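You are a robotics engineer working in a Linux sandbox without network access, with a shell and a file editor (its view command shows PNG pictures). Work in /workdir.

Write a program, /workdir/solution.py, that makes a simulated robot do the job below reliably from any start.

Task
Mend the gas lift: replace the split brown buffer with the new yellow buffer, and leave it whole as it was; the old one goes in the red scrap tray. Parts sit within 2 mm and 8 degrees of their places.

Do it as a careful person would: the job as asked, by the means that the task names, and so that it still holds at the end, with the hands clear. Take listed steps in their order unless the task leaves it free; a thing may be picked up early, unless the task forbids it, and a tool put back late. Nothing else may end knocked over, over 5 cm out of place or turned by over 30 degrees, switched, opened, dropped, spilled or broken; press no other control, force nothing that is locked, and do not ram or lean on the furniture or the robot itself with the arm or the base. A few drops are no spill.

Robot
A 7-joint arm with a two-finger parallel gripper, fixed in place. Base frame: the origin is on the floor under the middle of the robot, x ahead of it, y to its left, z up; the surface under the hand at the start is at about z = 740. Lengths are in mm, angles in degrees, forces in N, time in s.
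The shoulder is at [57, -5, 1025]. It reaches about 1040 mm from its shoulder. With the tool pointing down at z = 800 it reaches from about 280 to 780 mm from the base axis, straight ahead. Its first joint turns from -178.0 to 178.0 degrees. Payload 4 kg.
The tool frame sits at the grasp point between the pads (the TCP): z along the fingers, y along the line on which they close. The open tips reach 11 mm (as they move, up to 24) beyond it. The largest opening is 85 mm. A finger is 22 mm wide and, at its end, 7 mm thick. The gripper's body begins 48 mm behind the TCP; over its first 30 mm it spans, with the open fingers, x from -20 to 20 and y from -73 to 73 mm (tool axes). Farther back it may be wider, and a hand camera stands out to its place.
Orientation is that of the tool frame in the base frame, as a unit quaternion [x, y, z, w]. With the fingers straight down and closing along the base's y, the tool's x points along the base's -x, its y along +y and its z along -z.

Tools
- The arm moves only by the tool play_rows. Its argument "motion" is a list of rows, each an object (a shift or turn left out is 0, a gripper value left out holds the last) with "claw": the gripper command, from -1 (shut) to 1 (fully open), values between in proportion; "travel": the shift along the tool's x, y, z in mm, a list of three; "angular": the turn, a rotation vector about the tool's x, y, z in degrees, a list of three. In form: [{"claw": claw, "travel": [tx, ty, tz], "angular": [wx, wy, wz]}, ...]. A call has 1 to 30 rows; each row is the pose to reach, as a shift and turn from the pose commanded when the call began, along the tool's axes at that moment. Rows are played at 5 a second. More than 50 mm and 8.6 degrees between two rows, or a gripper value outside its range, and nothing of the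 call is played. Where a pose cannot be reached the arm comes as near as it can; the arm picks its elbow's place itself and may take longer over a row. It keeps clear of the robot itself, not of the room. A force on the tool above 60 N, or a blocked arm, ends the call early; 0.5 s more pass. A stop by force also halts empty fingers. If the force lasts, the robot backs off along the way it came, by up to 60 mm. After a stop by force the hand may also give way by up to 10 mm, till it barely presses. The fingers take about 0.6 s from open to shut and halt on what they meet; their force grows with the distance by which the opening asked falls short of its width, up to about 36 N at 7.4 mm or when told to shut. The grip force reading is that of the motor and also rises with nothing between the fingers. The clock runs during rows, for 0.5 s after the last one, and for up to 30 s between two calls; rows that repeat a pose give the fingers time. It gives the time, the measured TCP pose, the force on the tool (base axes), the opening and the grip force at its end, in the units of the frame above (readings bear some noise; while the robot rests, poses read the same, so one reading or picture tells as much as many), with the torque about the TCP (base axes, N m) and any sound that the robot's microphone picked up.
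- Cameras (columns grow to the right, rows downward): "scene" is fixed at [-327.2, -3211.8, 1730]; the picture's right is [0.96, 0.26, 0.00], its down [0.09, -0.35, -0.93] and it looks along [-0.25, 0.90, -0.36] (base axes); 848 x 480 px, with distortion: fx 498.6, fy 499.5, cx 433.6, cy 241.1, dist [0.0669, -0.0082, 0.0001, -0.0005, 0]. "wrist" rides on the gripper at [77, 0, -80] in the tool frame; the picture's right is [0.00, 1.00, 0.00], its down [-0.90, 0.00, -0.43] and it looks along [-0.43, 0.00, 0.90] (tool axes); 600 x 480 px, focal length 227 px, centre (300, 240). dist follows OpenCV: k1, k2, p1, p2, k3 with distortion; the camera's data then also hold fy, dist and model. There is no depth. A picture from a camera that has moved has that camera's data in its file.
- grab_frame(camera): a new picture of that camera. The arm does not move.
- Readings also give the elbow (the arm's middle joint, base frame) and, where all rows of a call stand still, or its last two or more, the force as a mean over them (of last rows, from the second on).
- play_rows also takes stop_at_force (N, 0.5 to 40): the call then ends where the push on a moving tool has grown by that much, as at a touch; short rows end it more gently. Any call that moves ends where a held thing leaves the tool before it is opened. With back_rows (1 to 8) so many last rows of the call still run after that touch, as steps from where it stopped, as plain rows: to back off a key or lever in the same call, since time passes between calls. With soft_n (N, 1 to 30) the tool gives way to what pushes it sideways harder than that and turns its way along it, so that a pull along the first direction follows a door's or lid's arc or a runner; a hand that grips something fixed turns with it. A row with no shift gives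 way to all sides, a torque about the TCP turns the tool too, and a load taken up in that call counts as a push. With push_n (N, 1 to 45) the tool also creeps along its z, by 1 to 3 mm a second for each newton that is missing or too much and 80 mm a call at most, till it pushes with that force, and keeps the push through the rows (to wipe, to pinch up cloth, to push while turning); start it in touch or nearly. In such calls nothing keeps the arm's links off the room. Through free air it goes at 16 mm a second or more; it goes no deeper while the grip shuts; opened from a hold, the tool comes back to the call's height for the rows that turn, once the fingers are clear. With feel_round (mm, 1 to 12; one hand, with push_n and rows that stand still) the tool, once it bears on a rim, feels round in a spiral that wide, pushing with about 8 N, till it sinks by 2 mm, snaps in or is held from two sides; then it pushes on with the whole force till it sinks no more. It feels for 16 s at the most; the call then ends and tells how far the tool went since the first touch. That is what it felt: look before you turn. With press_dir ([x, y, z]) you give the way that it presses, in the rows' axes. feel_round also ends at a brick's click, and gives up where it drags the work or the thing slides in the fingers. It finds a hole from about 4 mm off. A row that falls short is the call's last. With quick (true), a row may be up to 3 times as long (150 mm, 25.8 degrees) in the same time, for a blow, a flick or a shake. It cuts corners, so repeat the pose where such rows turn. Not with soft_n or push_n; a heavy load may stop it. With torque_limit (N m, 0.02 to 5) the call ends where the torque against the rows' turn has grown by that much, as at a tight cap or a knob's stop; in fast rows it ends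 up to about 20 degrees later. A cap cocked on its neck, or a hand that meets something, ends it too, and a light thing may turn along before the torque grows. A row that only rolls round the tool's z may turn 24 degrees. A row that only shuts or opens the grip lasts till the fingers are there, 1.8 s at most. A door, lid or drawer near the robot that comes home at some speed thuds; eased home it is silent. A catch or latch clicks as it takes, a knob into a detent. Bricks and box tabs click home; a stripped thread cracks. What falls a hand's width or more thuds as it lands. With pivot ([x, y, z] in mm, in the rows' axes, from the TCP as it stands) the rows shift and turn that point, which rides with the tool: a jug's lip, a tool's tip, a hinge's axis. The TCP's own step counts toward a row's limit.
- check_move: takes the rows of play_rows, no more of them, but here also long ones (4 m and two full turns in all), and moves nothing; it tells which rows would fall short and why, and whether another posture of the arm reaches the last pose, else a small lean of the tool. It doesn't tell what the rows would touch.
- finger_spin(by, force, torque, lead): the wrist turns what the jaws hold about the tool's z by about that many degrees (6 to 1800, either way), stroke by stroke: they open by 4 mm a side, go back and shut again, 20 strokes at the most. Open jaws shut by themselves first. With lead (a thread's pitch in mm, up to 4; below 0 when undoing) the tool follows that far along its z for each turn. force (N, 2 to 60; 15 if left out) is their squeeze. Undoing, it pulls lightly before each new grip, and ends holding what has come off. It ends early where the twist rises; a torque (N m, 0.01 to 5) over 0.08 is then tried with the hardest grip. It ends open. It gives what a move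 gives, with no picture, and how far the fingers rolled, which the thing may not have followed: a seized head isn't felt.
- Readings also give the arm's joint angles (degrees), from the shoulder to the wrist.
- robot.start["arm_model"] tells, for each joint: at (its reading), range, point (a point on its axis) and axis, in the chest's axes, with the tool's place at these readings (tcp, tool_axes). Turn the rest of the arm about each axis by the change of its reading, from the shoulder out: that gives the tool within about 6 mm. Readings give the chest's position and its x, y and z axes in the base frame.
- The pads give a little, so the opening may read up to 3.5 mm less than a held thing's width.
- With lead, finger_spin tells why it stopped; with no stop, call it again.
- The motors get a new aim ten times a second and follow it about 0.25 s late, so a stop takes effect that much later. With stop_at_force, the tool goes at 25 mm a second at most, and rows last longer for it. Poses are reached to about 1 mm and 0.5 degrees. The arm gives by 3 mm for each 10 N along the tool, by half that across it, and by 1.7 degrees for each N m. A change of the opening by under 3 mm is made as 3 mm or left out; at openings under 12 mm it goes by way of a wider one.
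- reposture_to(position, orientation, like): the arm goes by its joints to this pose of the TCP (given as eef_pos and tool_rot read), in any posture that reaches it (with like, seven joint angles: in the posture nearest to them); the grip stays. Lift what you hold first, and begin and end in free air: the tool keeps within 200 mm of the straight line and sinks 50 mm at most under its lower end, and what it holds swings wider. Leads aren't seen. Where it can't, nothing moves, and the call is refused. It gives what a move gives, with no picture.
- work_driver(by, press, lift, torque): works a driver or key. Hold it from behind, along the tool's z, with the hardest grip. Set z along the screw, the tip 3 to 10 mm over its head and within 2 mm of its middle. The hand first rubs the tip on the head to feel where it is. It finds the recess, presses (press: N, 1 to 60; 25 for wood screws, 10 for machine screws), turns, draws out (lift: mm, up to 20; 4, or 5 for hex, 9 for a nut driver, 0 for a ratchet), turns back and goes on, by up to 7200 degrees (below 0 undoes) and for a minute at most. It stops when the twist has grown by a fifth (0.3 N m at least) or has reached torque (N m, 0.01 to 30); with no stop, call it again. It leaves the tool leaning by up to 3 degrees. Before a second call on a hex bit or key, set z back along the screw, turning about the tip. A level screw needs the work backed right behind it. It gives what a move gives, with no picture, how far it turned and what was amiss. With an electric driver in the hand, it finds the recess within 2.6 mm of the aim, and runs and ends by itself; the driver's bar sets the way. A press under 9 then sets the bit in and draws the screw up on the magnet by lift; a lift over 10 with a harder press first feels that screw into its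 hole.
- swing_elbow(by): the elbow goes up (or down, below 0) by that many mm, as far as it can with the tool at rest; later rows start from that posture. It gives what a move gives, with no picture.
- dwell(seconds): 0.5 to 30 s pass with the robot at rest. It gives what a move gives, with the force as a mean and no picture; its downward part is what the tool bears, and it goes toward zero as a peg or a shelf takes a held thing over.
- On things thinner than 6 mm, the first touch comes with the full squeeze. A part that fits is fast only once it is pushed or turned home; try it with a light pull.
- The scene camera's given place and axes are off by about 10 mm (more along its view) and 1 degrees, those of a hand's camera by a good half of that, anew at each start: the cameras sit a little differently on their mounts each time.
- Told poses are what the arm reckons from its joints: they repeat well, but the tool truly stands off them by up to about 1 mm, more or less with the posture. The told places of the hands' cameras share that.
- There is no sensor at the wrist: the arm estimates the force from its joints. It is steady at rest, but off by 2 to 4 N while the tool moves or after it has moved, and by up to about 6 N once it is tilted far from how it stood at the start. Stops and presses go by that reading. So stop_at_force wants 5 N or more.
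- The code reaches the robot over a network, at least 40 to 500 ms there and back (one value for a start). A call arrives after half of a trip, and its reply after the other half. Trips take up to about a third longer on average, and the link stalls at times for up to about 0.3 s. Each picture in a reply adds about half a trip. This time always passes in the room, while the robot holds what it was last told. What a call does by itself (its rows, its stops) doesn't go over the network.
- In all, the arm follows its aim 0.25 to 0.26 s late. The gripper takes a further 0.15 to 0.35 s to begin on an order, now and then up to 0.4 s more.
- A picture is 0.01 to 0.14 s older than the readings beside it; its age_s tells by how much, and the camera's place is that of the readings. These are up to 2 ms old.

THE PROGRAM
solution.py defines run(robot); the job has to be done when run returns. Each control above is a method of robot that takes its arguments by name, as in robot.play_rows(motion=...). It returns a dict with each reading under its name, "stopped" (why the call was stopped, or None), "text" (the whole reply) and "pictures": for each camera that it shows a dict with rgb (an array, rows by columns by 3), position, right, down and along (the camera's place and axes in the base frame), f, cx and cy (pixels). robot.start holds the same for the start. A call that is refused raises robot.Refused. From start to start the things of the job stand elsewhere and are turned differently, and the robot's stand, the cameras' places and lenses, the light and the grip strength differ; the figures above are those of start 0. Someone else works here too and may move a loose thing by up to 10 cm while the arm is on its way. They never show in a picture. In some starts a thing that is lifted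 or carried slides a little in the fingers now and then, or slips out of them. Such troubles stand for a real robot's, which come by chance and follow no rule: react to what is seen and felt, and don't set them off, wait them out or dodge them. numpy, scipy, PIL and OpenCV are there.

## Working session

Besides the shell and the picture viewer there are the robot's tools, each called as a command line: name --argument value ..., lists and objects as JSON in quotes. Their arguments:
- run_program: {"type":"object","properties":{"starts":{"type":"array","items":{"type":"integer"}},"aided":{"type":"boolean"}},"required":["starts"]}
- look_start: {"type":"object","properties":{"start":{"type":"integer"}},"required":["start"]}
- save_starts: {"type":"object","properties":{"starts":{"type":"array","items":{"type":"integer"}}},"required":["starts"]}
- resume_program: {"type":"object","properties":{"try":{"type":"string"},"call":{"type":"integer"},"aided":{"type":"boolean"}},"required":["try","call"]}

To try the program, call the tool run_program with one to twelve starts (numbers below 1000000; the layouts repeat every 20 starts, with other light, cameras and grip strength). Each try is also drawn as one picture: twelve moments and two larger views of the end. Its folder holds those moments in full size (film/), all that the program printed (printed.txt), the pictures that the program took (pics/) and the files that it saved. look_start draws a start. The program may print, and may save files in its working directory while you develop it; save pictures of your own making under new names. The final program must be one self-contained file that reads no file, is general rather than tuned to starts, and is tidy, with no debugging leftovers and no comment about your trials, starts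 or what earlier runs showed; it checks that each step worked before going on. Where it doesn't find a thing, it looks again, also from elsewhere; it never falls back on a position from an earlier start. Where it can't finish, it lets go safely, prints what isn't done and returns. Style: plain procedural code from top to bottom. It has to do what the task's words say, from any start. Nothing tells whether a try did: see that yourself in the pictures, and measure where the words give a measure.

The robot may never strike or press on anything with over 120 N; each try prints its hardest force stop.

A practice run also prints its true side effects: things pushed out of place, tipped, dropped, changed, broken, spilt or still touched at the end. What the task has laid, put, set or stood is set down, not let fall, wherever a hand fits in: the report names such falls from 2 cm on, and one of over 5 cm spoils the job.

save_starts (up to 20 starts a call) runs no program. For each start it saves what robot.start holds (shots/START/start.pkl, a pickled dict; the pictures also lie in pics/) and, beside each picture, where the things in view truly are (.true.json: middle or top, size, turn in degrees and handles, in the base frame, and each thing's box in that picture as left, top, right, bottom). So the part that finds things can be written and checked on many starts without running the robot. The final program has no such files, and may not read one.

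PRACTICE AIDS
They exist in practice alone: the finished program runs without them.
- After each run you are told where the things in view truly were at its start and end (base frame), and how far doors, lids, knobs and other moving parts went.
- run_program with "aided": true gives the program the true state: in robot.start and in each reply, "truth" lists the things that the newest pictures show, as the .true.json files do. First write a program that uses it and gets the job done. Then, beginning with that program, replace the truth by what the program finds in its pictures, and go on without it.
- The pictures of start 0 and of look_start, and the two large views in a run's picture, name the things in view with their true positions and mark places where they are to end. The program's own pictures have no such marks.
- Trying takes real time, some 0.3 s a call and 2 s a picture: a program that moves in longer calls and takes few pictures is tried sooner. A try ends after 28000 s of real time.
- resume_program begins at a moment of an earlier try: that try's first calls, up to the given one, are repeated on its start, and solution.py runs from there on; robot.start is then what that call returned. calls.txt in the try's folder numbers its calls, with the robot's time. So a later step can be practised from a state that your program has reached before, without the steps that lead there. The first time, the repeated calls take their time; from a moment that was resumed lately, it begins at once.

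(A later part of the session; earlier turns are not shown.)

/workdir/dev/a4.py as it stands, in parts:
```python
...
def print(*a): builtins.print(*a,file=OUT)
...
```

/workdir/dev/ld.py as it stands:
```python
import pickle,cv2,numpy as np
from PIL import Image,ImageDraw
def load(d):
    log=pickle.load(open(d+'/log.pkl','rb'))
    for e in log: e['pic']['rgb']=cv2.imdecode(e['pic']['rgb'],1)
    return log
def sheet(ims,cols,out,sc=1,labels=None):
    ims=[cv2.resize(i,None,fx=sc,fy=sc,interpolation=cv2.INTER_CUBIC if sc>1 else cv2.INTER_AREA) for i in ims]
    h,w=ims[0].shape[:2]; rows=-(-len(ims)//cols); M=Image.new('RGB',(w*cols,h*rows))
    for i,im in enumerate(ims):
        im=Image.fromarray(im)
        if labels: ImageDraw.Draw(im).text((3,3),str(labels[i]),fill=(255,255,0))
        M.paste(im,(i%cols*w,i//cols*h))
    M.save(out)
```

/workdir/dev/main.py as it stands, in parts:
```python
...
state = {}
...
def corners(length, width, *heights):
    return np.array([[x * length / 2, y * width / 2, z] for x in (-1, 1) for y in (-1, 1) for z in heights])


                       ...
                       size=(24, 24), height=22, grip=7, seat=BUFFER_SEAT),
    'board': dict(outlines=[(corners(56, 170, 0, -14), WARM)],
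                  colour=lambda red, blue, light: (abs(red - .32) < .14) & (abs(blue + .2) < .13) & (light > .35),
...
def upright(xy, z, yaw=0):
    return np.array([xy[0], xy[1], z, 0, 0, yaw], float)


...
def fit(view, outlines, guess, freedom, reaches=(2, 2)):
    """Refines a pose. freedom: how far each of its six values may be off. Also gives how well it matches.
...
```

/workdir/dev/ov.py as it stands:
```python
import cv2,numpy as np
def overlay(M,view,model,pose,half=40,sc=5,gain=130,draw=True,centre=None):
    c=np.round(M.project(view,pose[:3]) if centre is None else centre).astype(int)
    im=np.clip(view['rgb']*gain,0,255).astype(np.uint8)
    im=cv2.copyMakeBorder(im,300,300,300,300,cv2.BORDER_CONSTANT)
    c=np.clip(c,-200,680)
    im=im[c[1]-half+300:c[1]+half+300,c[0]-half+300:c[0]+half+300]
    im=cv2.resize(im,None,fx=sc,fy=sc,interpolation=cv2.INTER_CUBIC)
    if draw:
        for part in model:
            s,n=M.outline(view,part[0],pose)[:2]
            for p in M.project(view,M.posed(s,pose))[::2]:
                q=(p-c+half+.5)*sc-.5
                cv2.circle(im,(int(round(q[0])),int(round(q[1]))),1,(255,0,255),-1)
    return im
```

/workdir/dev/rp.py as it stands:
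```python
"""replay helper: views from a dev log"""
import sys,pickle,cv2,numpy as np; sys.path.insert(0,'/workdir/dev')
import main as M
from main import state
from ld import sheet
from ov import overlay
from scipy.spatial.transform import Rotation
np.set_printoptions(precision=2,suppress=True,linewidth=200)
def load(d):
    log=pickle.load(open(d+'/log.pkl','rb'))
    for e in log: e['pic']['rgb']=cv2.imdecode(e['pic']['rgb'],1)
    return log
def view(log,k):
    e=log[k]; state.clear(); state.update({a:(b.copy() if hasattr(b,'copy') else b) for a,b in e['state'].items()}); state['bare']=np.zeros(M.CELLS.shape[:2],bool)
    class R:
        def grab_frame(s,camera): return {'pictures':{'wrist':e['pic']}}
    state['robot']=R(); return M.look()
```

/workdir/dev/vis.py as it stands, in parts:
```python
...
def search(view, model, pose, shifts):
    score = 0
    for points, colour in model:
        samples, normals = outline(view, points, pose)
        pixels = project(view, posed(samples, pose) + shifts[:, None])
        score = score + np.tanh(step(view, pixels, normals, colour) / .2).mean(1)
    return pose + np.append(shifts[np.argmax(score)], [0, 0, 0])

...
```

View /tmp/a.png

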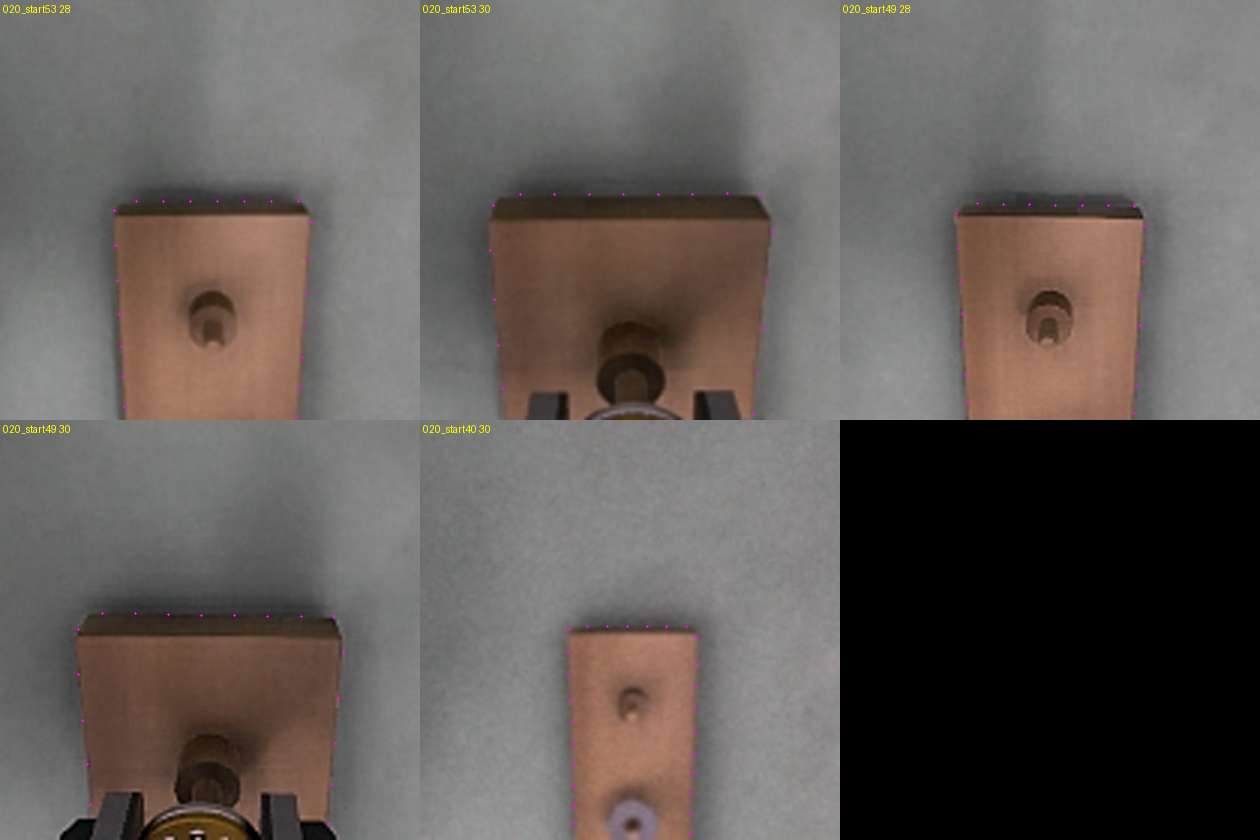

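```bash
cd /workdir/dev; cat > t5.py <<'E'
from rp import *
import glob,collections
def tr(e,name):
    return [o for o in (e['truth'] or []) if o['name']==name]
models={'hull':[(M.corners(56,170,0,-14),M.WARM)],'top':[(M.corners(56,170,0),M.WARM)],'top-':[(M.corners(55.4,169.4,0),M.WARM)],'topL':[(M.corners(55.4,169.4,0),(1.2,-.7,-.2))]}
R=collections.defaultdict(list)
for d in sorted(glob.glob('../runs/019*')+glob.glob('../runs/020*')):
    log=load(d)
    e=log[10]; off=np.array(tr(e,'retaining cap')[0]['centre'][:2])-e['state']['lift']
    for k,e in enumerate(log):
        if 'peg' in e['tag'] and tr(e,'parking board'):
            v=view(log,k); b=np.array(tr(e,'parking board')[0]['centre'][:2])-off
            key=(str(state['held'])[:5],int(round((v['tcp'][1]-b[1])/55)),int(v['tcp'][2]//40*40))
            for n,mod in models.items():
                p,m=M.fit(v,mod,M.upright(b+(1,-1.5),754),[5,5,0,0,0,3],(4,2.5,2))
                R[key,n].append([*(p[:2]-b),m])
for (key,n),a in sorted(R.items()):
    a=np.array(a)
    if len(a)>5: print(key,n.ljust(5),len(a),'mean',a[:,:2].mean(0),'sd',a[:,:2].std(0),'max',abs(a[:,:2]).max(0),'match min',a[:,2].min().round(2))
E
python t5.py
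```

```text
("('was", 1, 760) hull  66 mean [ 0.05 -0.37] sd [0.31 0.35] max [0.89 1.35] match min 0.31
("('was", 1, 760) top   66 mean [ 0.05 -0.06] sd [0.3  0.29] max [0.73 0.9 ] match min 0.34
("('was", 1, 760) top-  66 mean [0.01 0.19] sd [0.31 0.28] max [0.95 0.86] match min 0.31
("('was", 1, 760) topL  66 mean [0.07 0.17] sd [0.4  0.28] max [1.27 0.9 ] match min 0.37
("('was", 1, 800) hull  13 mean [ 0.12 -0.63] sd [0.29 1.08] max [0.53 4.24] match min 0.39
("('was", 1, 800) top   13 mean [0.12 0.03] sd [0.31 0.27] max [0.59 0.61] match min 0.47
("('was", 1, 800) top-  13 mean [0.08 0.28] sd [0.32 0.27] max [0.5  0.81] match min 0.45
("('was", 1, 800) topL  13 mean [0.11 0.28] sd [0.31 0.27] max [0.55 0.8 ] match min 0.47
("('was", 1, 840) hull  30 mean [-0.17 -3.33] sd [0.2  0.45] max [0.44 4.21] match min 0.5
("('was", 1, 840) top   30 mean [-0.17 -0.12] sd [0.19 0.25] max [0.44 0.53] match min 0.61
("('was", 1, 840) top-  30 mean [-0.19  0.12] sd [0.22 0.25] max [0.57 0.71] match min 0.61
("('was", 1, 840) topL  30 mean [-0.17  0.03] sd [0.22 0.22] max [0.55 0.59] match min 0.65
("('was", 1, 960) hull  15 mean [-0.23 -2.1 ] sd [0.28 0.31] max [0.76 2.73] match min 0.76
("('was", 1, 960) top   15 mean [-0.23  0.09] sd [0.28 0.33] max [0.75 0.91] match min 0.75
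("('was", 1, 960) top-  15 mean [-0.24  0.38] sd [0.29 0.33] max [0.79 1.22] match min 0.76
("('was", 1, 960) topL  15 mean [-0.21  0.14] sd [0.29 0.3 ] max [0.75 0.97] match min 0.78
('None', 0, 800) hull  15 mean [-0.3 -0.1] sd [0.33 0.4 ] max [0.91 0.95] match min 0.91
('None', 0, 800) top   15 mean [-0.3 -0.1] sd [0.33 0.4 ] max [0.91 0.95] match min 0.91
('None', 0, 800) top-  15 mean [-0.31  0.16] sd [0.35 0.39] max [0.96 1.19] match min 0.9
('None', 0, 800) topL  15 mean [-0.31  0.07] sd [0.33 0.39] max [0.94 1.11] match min 0.9
('None', 0, 960) hull  15 mean [-0.49 -0.08] sd [0.43 0.52] max [1.13 1.07] match min 0.93
('None', 0, 960) top   15 mean [-0.49 -0.08] sd [0.43 0.52] max [1.13 1.07] match min 0.93
('None', 0, 960) top-  15 mean [-0.5  0.1] sd [0.43 0.51] max [1.14 1.2 ] match min 0.92
('None', 0, 960) topL  15 mean [-0.48 -0.01] sd [0.43 0.5 ] max [1.14 1.04] match min 0.98
('None', 1, 800) hull  16 mean [-0.18 -1.29] sd [0.21 1.46] max [0.53 4.28] match min 0.74
('None', 1, 800) top   16 mean [-0.19 -0.09] sd [0.21 0.31] max [0.55 0.6 ] match min 0.84
('None', 1, 800) top-  16 mean [-0.19  0.14] sd [0.22 0.31] max [0.53 0.75] match min 0.83
('None', 1, 800) topL  16 mean [-0.19  0.11] sd [0.21 0.32] max [0.51 0.76] match min 0.89
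('None', 1, 960) hull  16 mean [-0.41 -1.76] sd [0.36 0.61] max [1.16 3.03] match min 0.82
('None', 1, 960) top   16 mean [-0.41  0.12] sd [0.36 0.52] max [1.13 1.2 ] match min 0.94
('None', 1, 960) top-  16 mean [-0.41  0.32] sd [0.36 0.52] max [1.1  1.38] match min 0.92
('None', 1, 960) topL  16 mean [-0.38  0.09] sd [0.36 0.51] max [1.1  1.12] match min 0.98
('tube', -2, 1040) hull  6 mean [-0.2  -0.14] sd [0.23 0.39] max [0.53 0.55] match min 0.94
('tube', -2, 1040) top   6 mean [-0.2  -0.14] sd [0.23 0.39] max [0.53 0.55] match min 0.94
('tube', -2, 1040) top-  6 mean [-0.21  0.04] sd [0.23 0.4 ] max [0.54 0.76] match min 0.94
('tube', -2, 1040) topL  6 mean [-0.15 -0.07] sd [0.23 0.38] max [0.48 0.59] match min 0.99
('tube', 0, 840) hull  26 mean [-0.11 -0.22] sd [0.3  0.19] max [0.62 0.6 ] match min 0.47
('tube', 0, 840) top   26 mean [-0.11 -0.22] sd [0.3  0.19] max [0.62 0.6 ] match min 0.47
('tube', 0, 840) top-  26 mean [-0.1   0.08] sd [0.3  0.19] max [0.59 0.45] match min 0.45
('tube', 0, 840) topL  26 mean [-0.16 -0.04] sd [0.3 0.2] max [0.62 0.42] match min 0.48
('tube', 0, 880) hull  47 mean [-0.13 -0.18] sd [0.25 0.3 ] max [0.74 0.65] match min 0.47
('tube', 0, 880) top   47 mean [-0.13 -0.18] sd [0.25 0.3 ] max [0.74 0.65] match min 0.47
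('tube', 0, 880) top-  47 mean [-0.11  0.13] sd [0.27 0.3 ] max [0.63 0.7 ] match min 0.48
('tube', 0, 880) topL  47 mean [-0.17 -0.  ] sd [0.26 0.3 ] max [0.77 0.61] match min 0.52
('tube', 0, 1000) hull  15 mean [-0.27 -0.17] sd [0.36 0.35] max [1.14 0.94] match min 0.65
('tube', 0, 1000) top   15 mean [-0.27 -0.17] sd [0.36 0.35] max [1.14 0.94] match min 0.65
('tube', 0, 1000) top-  15 mean [-0.28  0.13] sd [0.35 0.34] max [1.13 0.79] match min 0.64
('tube', 0, 1000) topL  15 mean [-0.26 -0.05] sd [0.36 0.33] max [1.12 0.74] match min 0.65
```

```bash
cd /workdir; cat > dev/tr.py <<'E'
import sys,pickle,numpy as np
d=sys.argv[1]; log=pickle.load(open(d+'/log.pkl','rb')); a,b=int(sys.argv[2]),int(sys.argv[3])
names=sys.argv[4].split(',') if len(sys.argv)>4 else ['washer','cage']
for k,e in list(enumerate(log))[a:b]:
    print(k,e['tag'][-38:],e['state']['tcp'].round(1),[(o['name'].split()[-1],o['centre'],o['tilt']) for o in e['truth'] or [] if any(n in o['name'] for n in names)])
E
python dev/tr.py runs/020_start46 26 46; grep "pile_at" runs/020_start46/log.txt; python dev/tr.py runs/020_start40 34 70 | grep -v "thread "; grep "pile_at" runs/020_start40/log.txt
```

```text
26 park_tube/park [480.6 379.2 915.1] [('washer', [626.0, 369.0, 767.0], 0)]
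27 _bearing_off/pile_on_lift/look_at_lift [656.9 151.1 960.7] [('washer', [656.0, 150.0, 901.0], 0), ('cage', [656.0, 150.0, 904.0], 0)]
28 take_bearing_off/take [655.9 150.3 915.6] [('washer', [656.0, 150.0, 901.0], 0), ('cage', [656.0, 150.0, 905.0], 0)]
29 /thread_on_peg/come_over_peg/come_over [626.9 424.6 964.3] [('washer', [628.0, 425.0, 950.0], 4), ('cage', [628.0, 425.0, 953.0], 4), ('washer', [626.0, 369.0, 767.0], 0)]
30 /thread_on_peg/come_over_peg/come_over [625.3 422.2 862.5] [('washer', [625.0, 422.0, 848.0], 0), ('cage', [625.0, 422.0, 851.0], 0), ('washer', [626.0, 369.0, 767.0], 0)]
31 ing_off/park_pile/thread_on_peg/thread [625.3 423.2 861.9] [('washer', [625.0, 422.0, 848.0], 0), ('cage', [625.0, 422.0, 851.0], 0), ('washer', [626.0, 369.0, 767.0], 0)]
32 ing_off/park_pile/thread_on_peg/thread [625.8 421.5 799.4] [('washer', [626.0, 421.0, 785.0], 0), ('cage', [626.0, 422.0, 788.0], 0), ('washer', [626.0, 369.0, 767.0], 0)]
33 ing_off/park_pile/thread_on_peg/thread [626.4 421.5 793.6] [('washer', [627.0, 421.0, 779.0], 0), ('cage', [627.0, 422.0, 782.0], 0), ('washer', [626.0, 369.0, 767.0], 0)]
34 ing_off/park_pile/thread_on_peg/thread [625.6 421.7 804. ] [('washer', [625.0, 422.0, 789.0], 0), ('cage', [625.0, 422.0, 793.0], 0), ('washer', [626.0, 369.0, 767.0], 0)]
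35 ing_off/park_pile/thread_on_peg/thread [625.4 421.  798.8] [('washer', [625.0, 421.0, 784.0], 0), ('cage', [625.0, 421.0, 788.0], 0), ('washer', [626.0, 369.0, 767.0], 0)]
36 ing_off/park_pile/thread_on_peg/thread [625.7 421.3 793.7] [('washer', [626.0, 421.0, 779.0], 1), ('cage', [626.0, 421.0, 782.0], 1), ('washer', [627.0, 369.0, 767.0], 0)]
37 ing_off/park_pile/thread_on_peg/thread [625.7 421.4 804.1] [('washer', [626.0, 421.0, 789.0], 1), ('cage', [626.0, 421.0, 793.0], 1), ('washer', [627.0, 369.0, 767.0], 0)]
38 ing_off/park_pile/thread_on_peg/thread [626.3 426.  798.5] [('washer', [626.0, 425.0, 784.0], 1), ('cage', [626.0, 425.0, 787.0], 1), ('washer', [627.0, 369.0, 767.0], 0)]
39 ing_off/park_pile/thread_on_peg/thread [626.5 427.2 798.5] [('washer', [627.0, 427.0, 784.0], 1), ('cage', [627.0, 427.0, 787.0], 1), ('washer', [627.0, 369.0, 767.0], 0)]
40 ing_off/park_pile/thread_on_peg/thread [626.6 425.9 799.8] [('washer', [627.0, 426.0, 785.0], 1), ('cage', [627.0, 426.0, 789.0], 1), ('washer', [627.0, 369.0, 767.0], 0)]
41 take_bearing_off/park_pile [626.4 426.3 821.2] [('washer', [627.0, 426.0, 767.0], 0), ('cage', [627.0, 426.0, 770.0], 0), ('washer', [627.0, 369.0, 767.0], 0)]
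42 _bearing_off/pile_on_lift/look_at_lift [655.8 151.  960.6] []
43 scrap_old_buffer/fetch/look_at_lift [656.6 150.1 960.8] []
44 scrap_old_buffer/fetch/take [656.  151.  878.4] []
45 scrap_old_buffer [656.1 150.3 969. ] []
   > pile_at (('washer', 'cage'), [-0.2, 0.31], [0.54, 0.87, 0.68, 0.57, 0.88])
   > pile_at (('washer', 'cage'), [0.61, 0.75], [0.64, 0.9, 0.49, 0.78, 0.78])
   > pile_at ((), None, [0.18, 0.08, 0.14, 0.11, 0.16])
   > pile_at ((), None, [0.16, 0.07, 0.13, 0.11, 0.12])
   > pile_at ((), None, [0.63, 0.23, 0.33, 0.77, 0.42])
   > pile_at (('washer',), [0.32, -1.05], [0.91, 0.27, 0.49, 0.46, 0.53])
   > pile_at (('washer',), [0.37, 0.1], [0.87, 0.29, 0.57, 0.43, 0.57])
34 take_bearing_off/park_pile [525.8 321.8 820.6] [('washer', [526.0, 322.0, 767.0], 0), ('cage', [526.0, 322.0, 770.0], 0), ('washer', [526.0, 268.0, 767.0], 0)]
35 _bearing_off/pile_on_lift/look_at_lift [556.2  51.1 959.6] []
36 scrap_old_buffer/fetch/look_at_lift [556.3  50.5 960.4] []
37 scrap_old_buffer/fetch/take [556.4  50.1 878.3] []
38 scrap_old_buffer [555.8  49.7 968.8] []
39 scrap_old_buffer/come_over [ 646.5 -199.8  968.5] []
40 scrap_old_buffer/come_over [ 646.  -198.7  853.1] []
41 scrap_old_buffer [ 647.4 -198.9  853.8] []
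42 new_buffer/put_on_lift/fetch/come_over [664.6 -77.8 974.9] []
43 new_buffer/put_on_lift/fetch/come_over [663.6 -78.7 807.1] []
44 fit_new_buffer/put_on_lift/fetch/take [664.9 -78.9 769. ] []
47 it_new_buffer/put_on_lift/look_at_lift [556.7  51.4 960.3] []
48 bearing_back/pile_on_lift/look_at_lift [555.9  49.9 960. ] []
49 t_bearing_back/come_over_peg/come_over [525.9 323.1 975.2] [('cage', [526.0, 322.0, 770.0], 0), ('washer', [526.0, 268.0, 767.0], 0)]
50 t_bearing_back/come_over_peg/come_over [525.6 319.6 820.4] [('washer', [526.0, 322.0, 767.0], 0), ('cage', [526.0, 322.0, 770.0], 0), ('washer', [526.0, 268.0, 767.0], 0)]
51 t_bearing_back/come_over_peg/come_over [524.7 264.3 976. ] [('cage', [526.0, 322.0, 770.0], 0), ('washer', [526.0, 268.0, 767.0], 0)]
52 t_bearing_back/come_over_peg/come_over [525.5 267.3 820.1] [('washer', [526.0, 322.0, 767.0], 0), ('cage', [526.0, 322.0, 770.0], 0), ('washer', [526.0, 268.0, 767.0], 0)]
53 put_bearing_back/take [526.3 267.8 781.9] [('washer', [526.0, 322.0, 767.0], 0), ('cage', [526.0, 322.0, 770.0], 0), ('washer', [526.0, 268.0, 767.0], 0)]
60 bearing_back/pile_on_lift/look_at_lift [556.   50.9 959.4] [('washer', [556.0, 50.0, 901.0], 0)]
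61 t_bearing_back/come_over_peg/come_over [525.5 323.9 975.1] [('cage', [526.0, 322.0, 770.0], 0)]
62 t_bearing_back/come_over_peg/come_over [525.7 320.3 820.7] [('washer', [526.0, 322.0, 767.0], 0), ('cage', [526.0, 322.0, 770.0], 0)]
63 put_bearing_back/take [526.3 319.7 782.6] [('washer', [526.0, 322.0, 767.0], 0), ('cage', [526.0, 322.0, 771.0], 0)]
   > pile_at (('washer', 'cage'), [-0.24, -0.13], [0.57, 0.79, 0.6, 0.8, 0.83])
   > pile_at (('washer', 'cage'), [0.08, -0.2], [0.48, 0.7, 0.48, 0.64, 0.71])
   > pile_at ((), None, [0.22, 0.09, 0.19, 0.16, 0.11])
   > pile_at ((), None, [0.21, 0.11, 0.16, 0.12, 0.14])
   > pile_at (('cage',), [0.57, 1.64], [0.55, 0.71, 0.33, 0.64, 0.71])
   > pile_at (('washer',), [-0.01, 0.49], [0.75, 0.24, 0.48, 0.38, 0.47])
   > pile_at (('washer',), [0.14, 0.26], [0.86, 0.31, 0.57, 0.44, 0.57])
   > pile_at (('cage',), [0.52, 1.41], [0.68, 0.72, 0.41, 0.64, 0.7])
   > pile_at (('washer',), [-0.12, 0.55], [0.61, 0.76, 0.98, 0.67, 0.74])
```

```bash
cd /workdir; sed -i "s/(corners(56, 170, 0, -14), WARM)/(corners(56, 170, 0), WARM)/" dev/main.py; for s in 47 49 8; do echo == $s; grep -B9 -A3 "slipped" runs/020_start$s/log.txt | cut -c1-200 | sed 's/put_tube_back\/put_on_lift\///'; done; python dev/tr.py runs/020_start47 72 78 tube,cap;  python dev/tr.py runs/020_start49 68 78 tube,board,cap; cd dev; cat > t6.py <<'E'
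from rp import *
ims=[];lab=[]
for d,ks in (('020_start47',(74,75,83,84)),('020_start49',(-17,-10,-9,-8,-7))):
    log=load('../runs/'+d)
    for k in ks:
        v=view(log,k); ims.append(np.clip(v['rgb']*150,0,255).astype(np.uint8)); lab.append(f'{d} {k}')
sheet(ims,3,'/tmp/a.png',1,lab)
E
python t6.py
```

```text
== 47
  fetch/take/move 300.4 [380.0, 381.2, 836.0] F [0.7, 0.5, 0.1] w 67.3 g 0.1  
  fetch/take/set_fingers 302.2 [380.0, 381.3, 836.2] F [0.1, 0.0, -1.4] w 48.8 g 22.7  
PIC 73 fetch/take
   > take ('tube', 'grasp', [0.09, -1.11, 24.18], 'vs', [-0.1, -0.76, 24.18], [0.74])
  thread_on_lift/carry/travel/move 304.6 [380.4, 380.8, 1037.1] F [-0.5, -1.1, -6.1] w 48.8 g 22.5  
  thread_on_lift/carry/travel/move 307.3 [555.9, 152.2, 1036.3] F [-1.8, 2.0, -3.0] w 47.5 g 19.4  
PIC 74 thread_on_lift/thread
   > held_pose ('tube', [555.07, 152.58, 1059.83], 'grasp', [0.09, -1.11, 24.18], [0.09, 0.21])
  thread_on_lift/thread/move 308.3 [556.6, 153.0, 1030.5] F [-1.5, 0.0, -1.2] w 0.0 g 17.5 stopped in row 1: the held thing left the tool; the commande {'heard': 'thud'}
!! Setback tube slipped out of the fingers
  back_off/set_fingers 309.7 [556.7, 153.0, 1030.8] F [-1.1, -0.1, -1.7] w 44.9 g 0.0  
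  back_off/move 310.6 [556.7, 153.0, 1030.8] F [-1.1, -0.1, -1.7] w 44.9 g 0.0  
  fetch/look_at_lift/travel/move 311.8 [555.7, 152.5, 1030.7] F [-0.7, 0.7, -0.8] w 66.7 g 0.1  
== 49
   > clear_yaw ([419.31, 379.14, 836.0], -90)
  fetch/come_over/move 276.1 [420.3, 379.2, 904.5] F [-1.5, 0.7, 0.4] w 67.6 g 0.1  
PIC 75 fetch/come_over
   > recognise ('tube', True, [419.29, 379.22, 860.0, 0.0, 0.0, 0.0], [0.78, 0.33])
  fetch/take/move 279.8 [420.4, 380.5, 836.9] F [-3.0, -0.7, 1.2] w 67.6 g 0.1  
  fetch/take/set_fingers 281.6 [420.3, 380.5, 837.2] F [-2.6, -0.6, 1.4] w 48.8 g 33.0  
PIC 76 fetch/take
   > take ('tube', 'grasp', [0.1, -0.75, 23.09], 'vs', [-0.25, -0.35, 23.09], [0.74])
  thread_on_lift/carry/travel/move 283.7 [420.5, 380.5, 1037.8] F [-0.8, -0.3, 0.2] w 25.2 g 3.5 stopped in row 7: the held thing left the tool; the commande {'heard': 'thud'
!! Setback tube slipped out of the fingers
  back_off/set_fingers 285.1 [420.7, 380.6, 1038.1] F [-0.6, -0.6, 0.6] w 45.6 g 0.0  
  back_off/move 286.0 [420.6, 380.6, 1038.1] F [-0.6, -0.4, 0.7] w 45.6 g 0.0  
  fetch/set_fingers 287.2 [420.7, 380.6, 1038.1] F [-0.7, -0.6, 0.8] w 67.6 g 0.1  
== 8
   > clear_yaw ([379.58, 319.01, 836.0], -90)
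  fetch/come_over/move 253.0 [379.7, 320.1, 904.1] F [-1.4, 0.5, 1.4] w 67.2 g 0.1  
PIC 59 fetch/come_over
   > recognise ('tube', True, [379.73, 319.16, 860.0, 0.0, 0.0, 0.0], [0.76, 0.26])
  fetch/take/move 256.7 [379.4, 320.2, 835.8] F [-1.7, 1.4, 2.0] w 67.2 g 0.1  
  fetch/take/set_fingers 259.1 [379.1, 319.9, 835.9] F [-2.2, 1.2, 1.9] w 48.6 g 43.4  
PIC 60 fetch/take
   > take ('tube', 'grasp', [0.1, -0.66, 24.09], 'vs', [0.31, 0.71, 24.09], [0.66])
  thread_on_lift/carry/travel/move 261.0 [379.0, 320.5, 989.9] F [-1.6, 0.1, 0.2] w 4.9 g 2.8 stopped in row 5: the held thing left the tool; the commande 
!! Setback tube slipped out of the fingers
  back_off/set_fingers 263.2 [379.3, 320.4, 989.4] F [-2.0, 0.1, 0.9] w 44.8 g 0.0  
  back_off/move 264.0 [379.2, 320.4, 989.4] F [-2.2, 0.1, 1.0] w 44.8 g 0.0  
  fetch/set_fingers 265.2 [379.2, 320.4, 989.4] F [-2.2, 0.1, 0.9] w 66.8 g 0.1  
72 _tube_back/put_on_lift/fetch/come_over [379.6 379.7 904.7] [('tube', [380.0, 379.0, 800.0], 0), ('cap', [379.0, 198.0, 747.0], 0)]
73 put_tube_back/put_on_lift/fetch/take [380.  381.3 836.2] [('tube', [380.0, 379.0, 800.0], 0)]
74 back/put_on_lift/thread_on_lift/thread [ 555.9  152.2 1036.3] [('tube', [552.0, 168.0, 960.0], 20), ('cap', [379.0, 198.0, 747.0], 0)]
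75 be_back/put_on_lift/fetch/look_at_lift [555.9 152.9 960.1] [('tube', [395.0, 371.0, 765.0], 90), ('cap', [379.0, 198.0, 747.0], 0)]
76 _tube_back/put_on_lift/fetch/come_over [555.9 152.7 975.1] [('tube', [395.0, 371.0, 765.0], 90), ('cap', [379.0, 198.0, 747.0], 0)]
77 put_on_lift/fetch/come_over/search_for [ 556.7   62.7 1070.6] [('tube', [395.0, 371.0, 765.0], 90), ('cap', [379.0, 198.0, 747.0], 0)]
68 t_bearing_back/come_over_peg/come_over [575.2 365.4 975.7] [('tube', [420.0, 380.0, 800.0], 0), ('cap', [440.0, 240.0, 747.0], 0), ('board', [576.0, 368.0, 759.0], 0)]
69 t_bearing_back/come_over_peg/come_over [574.5 368.1 820.1] [('tube', [420.0, 380.0, 800.0], 0), ('board', [576.0, 368.0, 759.0], 0)]
70 put_bearing_back/take [576.2 368.7 782. ] [('tube', [420.0, 380.0, 800.0], 0), ('board', [576.0, 368.0, 759.0], 0)]
71 put_bearing_back/thread_on_lift/thread [605.3 148.8 964.3] [('tube', [420.0, 380.0, 800.0], 0), ('cap', [440.0, 240.0, 747.0], 0), ('board', [576.0, 368.0, 759.0], 0)]
72 put_bearing_back/thread_on_lift/thread [606.  151.  945.3] [('tube', [420.0, 380.0, 800.0], 0), ('cap', [440.0, 240.0, 747.0], 0), ('board', [576.0, 368.0, 759.0], 0)]
73 bearing_back/pile_on_lift/look_at_lift [604.8 149.1 959.8] [('tube', [420.0, 380.0, 800.0], 0), ('cap', [440.0, 240.0, 747.0], 0), ('board', [576.0, 368.0, 759.0], 0)]
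74 _tube_back/put_on_lift/fetch/come_over [418.3 379.4 974.7] [('tube', [420.0, 380.0, 800.0], 0), ('cap', [440.0, 240.0, 747.0], 0), ('board', [576.0, 368.0, 759.0], 0)]
75 _tube_back/put_on_lift/fetch/come_over [420.3 379.2 904.5] [('tube', [420.0, 380.0, 800.0], 0), ('cap', [440.0, 240.0, 747.0], 0), ('board', [576.0, 368.0, 759.0], 0)]
76 put_tube_back/put_on_lift/fetch/take [420.3 380.5 837.2] [('tube', [421.0, 380.0, 800.0], 0), ('board', [576.0, 368.0, 759.0], 0)]
77 _tube_back/put_on_lift/fetch/come_over [420.3 380.3 974.3] [('tube', [531.0, 405.0, 772.0], 82), ('cap', [440.0, 240.0, 747.0], 0), ('board', [598.0, 371.0, 759.0], 0)]
```

View /tmp/a.png

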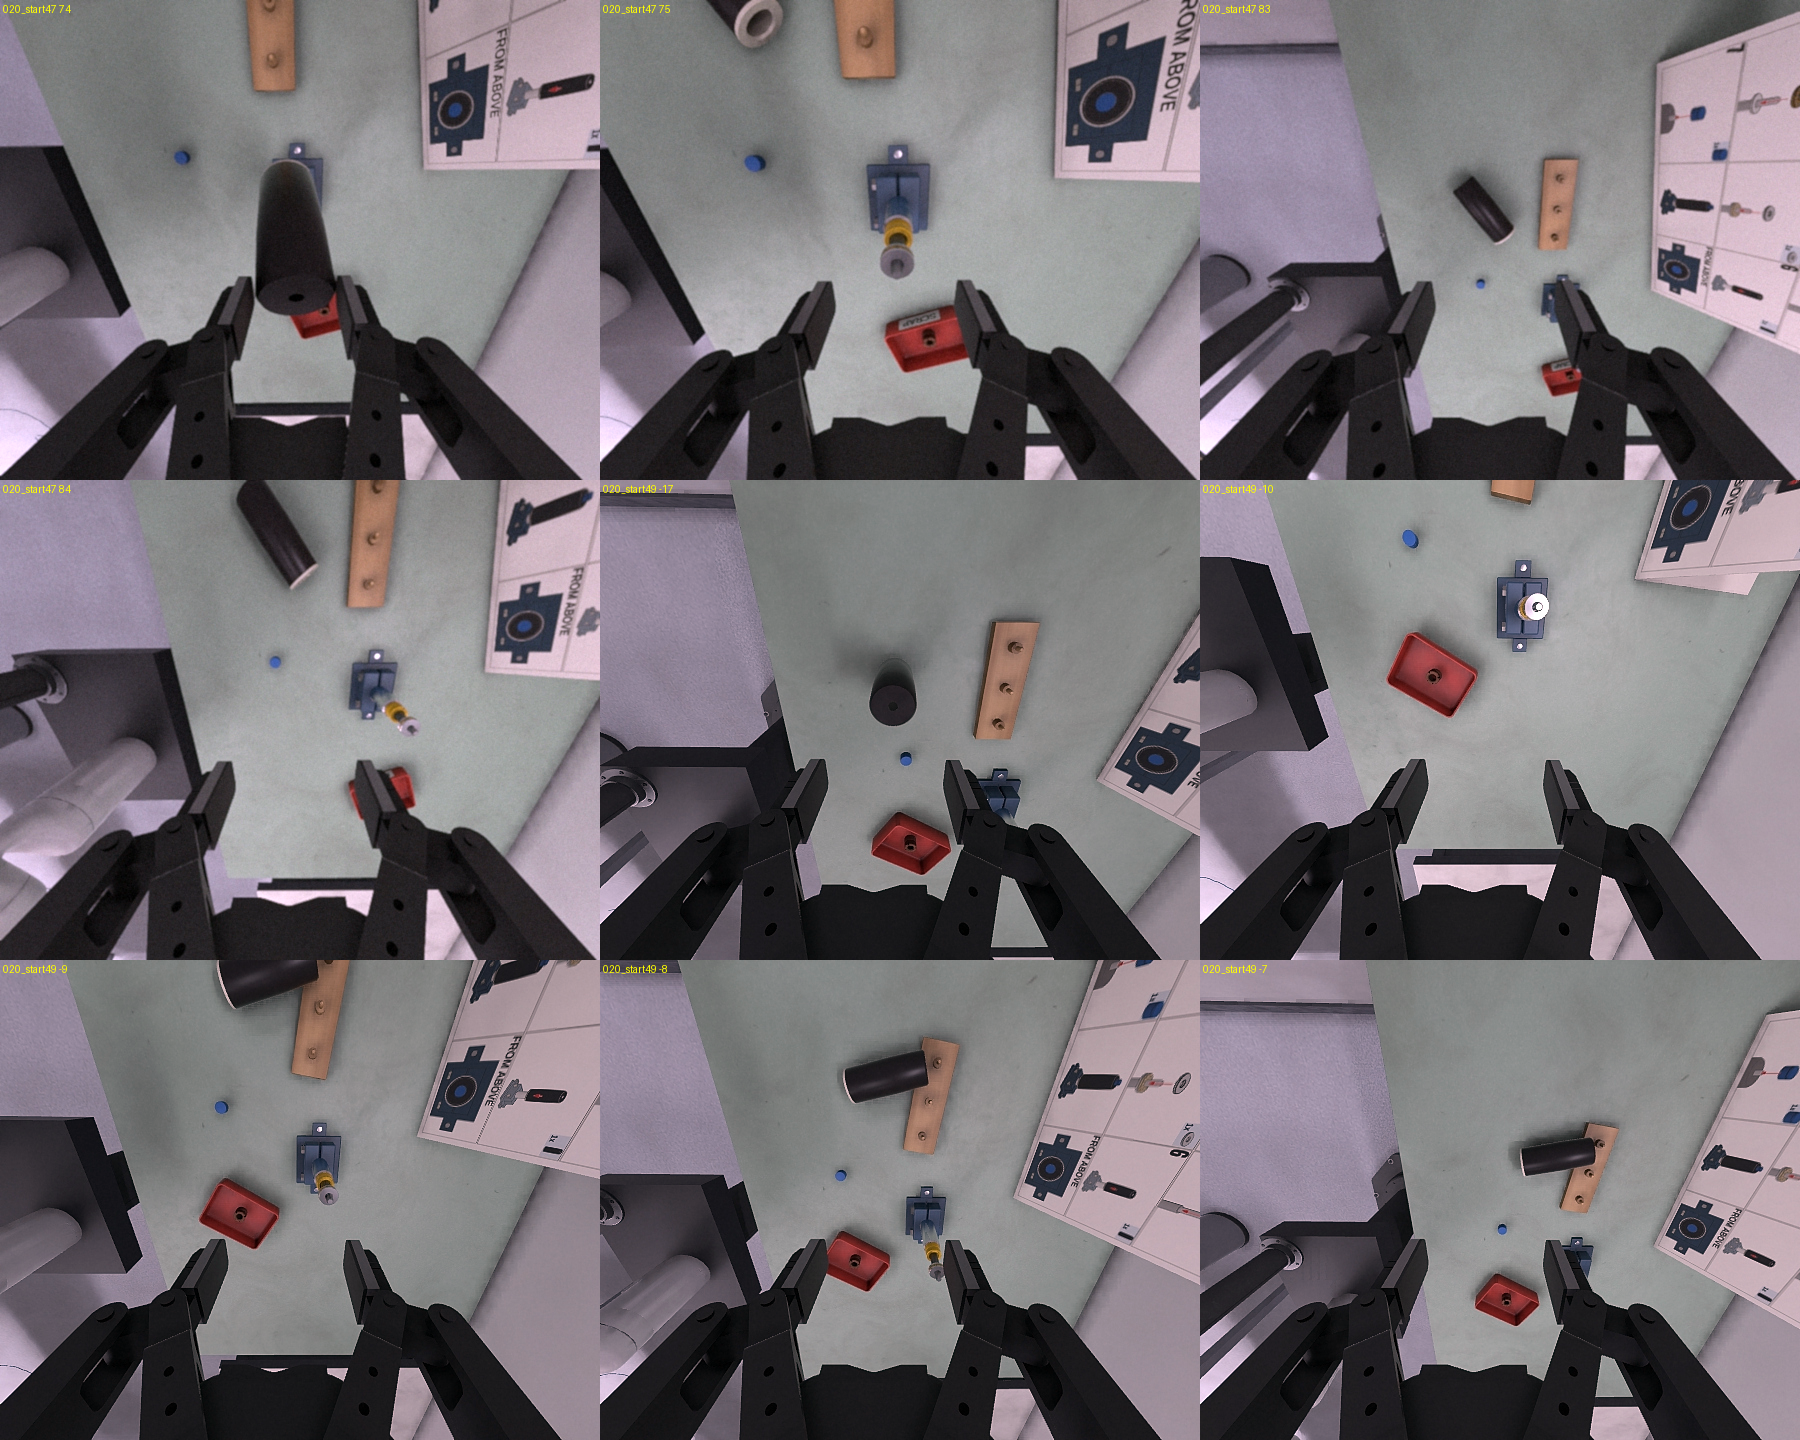

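```bash
cd /workdir; cat > /tmp/sl.py <<'E'
import glob,pickle,numpy as np
from scipy.spatial.transform import Rotation as R
# movement of held things relative to the tool, from truth
for f in sorted(glob.glob('runs/019*/log.pkl')+glob.glob('runs/020*/log.pkl')):
    log=pickle.load(open(f,'rb')); last=None; out=[]
    for k,e in enumerate(log):
        h=e['state']['held']
        if not h: last=None; continue
        key={'cap':'cap','tube':'tube','old buffer':'brown','new buffer':'yellow'}.get(h, h[-1] if isinstance(h,tuple) else None)
        c=[o for o in e['truth'] or [] if key in o['name'] and np.linalg.norm(np.array(o['centre'])-e['state']['tcp'])<70]
        if not c: continue
        rel=e['state']['axes'].T@(np.array(c[0]['centre'])-e['state']['tcp'])
        if last is not None and (np.linalg.norm(rel-last[0])>2.2 or abs(c[0]['tilt']-last[1])>3) and 'come_over' not in e['tag'] or last is not None and key!='brown' and (np.linalg.norm(rel-last[0])>2.2 or abs(c[0]['tilt']-last[1])>3): out.append((k,h,(rel-last[0]).round(0).tolist(),c[0]['tilt']))
        last=rel,c[0]['tilt']
    print(f.split('/')[1],out)
E
python /tmp/sl.py; grep -l LOST runs/*/log.txt; grep -h LOST runs/*/log.txt | cut -c1-150; python - <<'E'
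import glob,re,ast,numpy as np
for f in sorted(glob.glob('/workdir/runs/01[345]*/log.txt')):
    last={}; out=[]
    for l in open(f):
        m=re.search(r" w ([\d.]+) g ([\d.]+).*(\[\('.*\)\]) J",l)
        if l.startswith('grip') or l.startswith('=='): last={}
        if not m or float(m[2])<12: continue
        try: h=ast.literal_eval(m[3])
        except Exception: continue
        for n,c,t in h:
            if np.linalg.norm(c)>70 or n in last and np.linalg.norm(np.subtract(c,last[n]))>30: continue
            if n in last and abs(c[2]-last[n][2])>2.2 and t<15 and n not in('washer','l cage'): out.append((n,round(c[2]-last[n][2])))
            last[n]=c
    print(f.split('/')[3],out)
E
```

```text
019_start10 [(58, ('washer',), [-0.0, 1.0, 47.0], 0), (59, ('washer',), [1.0, -1.0, -18.0], 0), (60, ('washer',), [0.0, -0.0, -13.0], 0)]
019_start3 [(64, ('washer',), [1.0, -1.0, 49.0], 0), (65, ('washer',), [-1.0, 1.0, -21.0], 0), (66, ('washer',), [0.0, 0.0, -13.0], 0)]
019_start4 [(34, ('washer', 'cage'), [-2.0, -0.0, -1.0], 14), (68, ('washer',), [1.0, 2.0, 48.0], 0), (69, ('washer',), [-1.0, -1.0, -19.0], 0), (70, ('washer',), [-0.0, -0.0, -13.0], 0)]
020_start1 [(76, ('washer',), [2.0, -1.0, 48.0], 0), (77, ('washer',), [-3.0, 1.0, -18.0], 0)]
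020_start40 [(54, ('washer',), [-53.0, 0.0, 0.0], 0)]
020_start42 [(61, ('washer',), [1.0, -0.0, 48.0], 0), (62, ('washer',), [-2.0, -0.0, -19.0], 0), (65, ('washer',), [-2.0, -0.0, -2.0], 0)]
020_start45 [(79, ('washer',), [-2.0, -0.0, 48.0], 0), (80, ('washer',), [1.0, -0.0, -20.0], 0)]
020_start46 [(15, 'tube', [-0.0, 0.0, 4.0], 0), (16, 'tube', [-0.0, 0.0, -0.0], 4), (17, 'tube', [0.0, -0.0, 1.0], 0), (29, ('washer', 'cage'), [0.0, 0.0, 1.0], 4), (30, ('washer', 'cage'), [-0.0, -1.0, 0.0], 0), (62, ('washer',), [-56.0, -1.0, -0.0], 0)]
020_start47 [(22, 'tube', [0.0, -0.0, 3.0], 0), (67, ('washer',), [-1.0, -0.0, 48.0], 0), (68, ('washer',), [2.0, -0.0, -18.0], 0)]
020_start49 [(20, 'tube', [-0.0, -0.0, 4.0], 0), (30, ('washer', 'cage'), [-2.0, -2.0, -0.0], 0), (71, ('washer',), [1.0, 1.0, 48.0], 0), (72, ('washer',), [-2.0, -1.0, -19.0], 0)]
020_start51 [(55, ('washer',), [-1.0, 1.0, 47.0], 0), (56, ('washer',), [1.0, -1.0, -19.0], 0)]
020_start52 [(54, ('washer',), [2.0, -1.0, 47.0], 0), (55, ('washer',), [-2.0, 1.0, -18.0], 0)]
020_start53 [(65, ('washer',), [-1.0, 1.0, 47.0], 0), (66, ('washer',), [0.0, -1.0, -19.0], 0)]
020_start54 [(60, ('washer',), [-1.0, 1.0, 48.0], 0), (61, ('washer',), [1.0, -1.0, -20.0], 0)]
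020_start8 [(55, ('washer',), [2.0, 0.0, 48.0], 0), (56, ('washer',), [-2.0, -1.0, -19.0], 0)]
runs/014_start8/log.txt
LOST outer tube [('outer tube', [556.0, 100.0, 852.0], 0)]
014_start1 [('r tube', -4), ('r tube', -6), ('ng cap', 5)]
014_start10 [('ng cap', 3)]
014_start11 [('ng cap', 4)]
014_start12 [('ng cap', 3)]
014_start13 [('ng cap', 4)]
014_start14 [('ng cap', 5)]
014_start15 [('ng cap', 4)]
014_start3 [('ng cap', 4)]
014_start4 [('buffer', -11), ('ng cap', 5)]
014_start6 [('ng cap', 3)]
014_start8 [('ng cap', 3)]
014_start9 [('ng cap', 4)]
015_start1 [('ng cap', -6), ('ng cap', -2)]
015_start20 []
015_start21 [('ng cap', -6), ('ng cap', -5), ('ng cap', -3)]
015_start4 [('ng cap', 26)]
015_start7 []
015_start8 []
```

```bash
cd /workdir; python - <<'E'
import pickle,numpy as np
s=pickle.load(open('shots/3/start.pkl','rb'))
for j in s['arm_model']['joints'] if isinstance(s['arm_model'],dict) and 'joints' in s['arm_model'] else [s['arm_model']]: print(j)
print([k for k in s])
E
```

```text
{'at': [3.48, 1.02, 14.92, 76.69, -0.32, 102.38, -168.6], 'range': [[-175.0, 175.0], [-126.0, 126.0], [-175.0, 175.0], [2.0, 145.0], [-175.0, 175.0], [-117.0, 117.0], [-175.0, 175.0]], 'point': [[60.0, 0.0, -128.4], [60.3, -5.4, 0.0], [64.5, -11.5, 210.3], [69.5, -5.0, 420.7], [270.3, -38.9, 465.1], [371.8, -59.2, 487.7], [371.7, -58.8, 320.3]], 'axis': [[0.0, 0.0, 1.0], [-0.0608, 0.9982, 0.0], [-0.0178, -0.0011, -0.9998], [0.1983, 0.9801, -0.0046], [-0.9578, 0.1927, -0.2135], [0.1971, 0.9804, 0.0008], [0.0008, -0.001, 1.0]], 'slides': [False, False, False, False, False, False, False], 'tcp': [371.6, -58.7, 178.2], 'tool_axes': [[-1.0, -0.0005, 0.0008], [-0.0005, 1.0, 0.001], [-0.0008, 0.001, -1.0]]}
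['stopped', 'text', 't', 'eef_pos', 'tool_rot', 'wrist_force', 'ft_torque', 'gripper_width', 'grip_force', 'joint angles', 'elbow', 'chest position', 'chest axes', 'pictures', 'arm_model']
```

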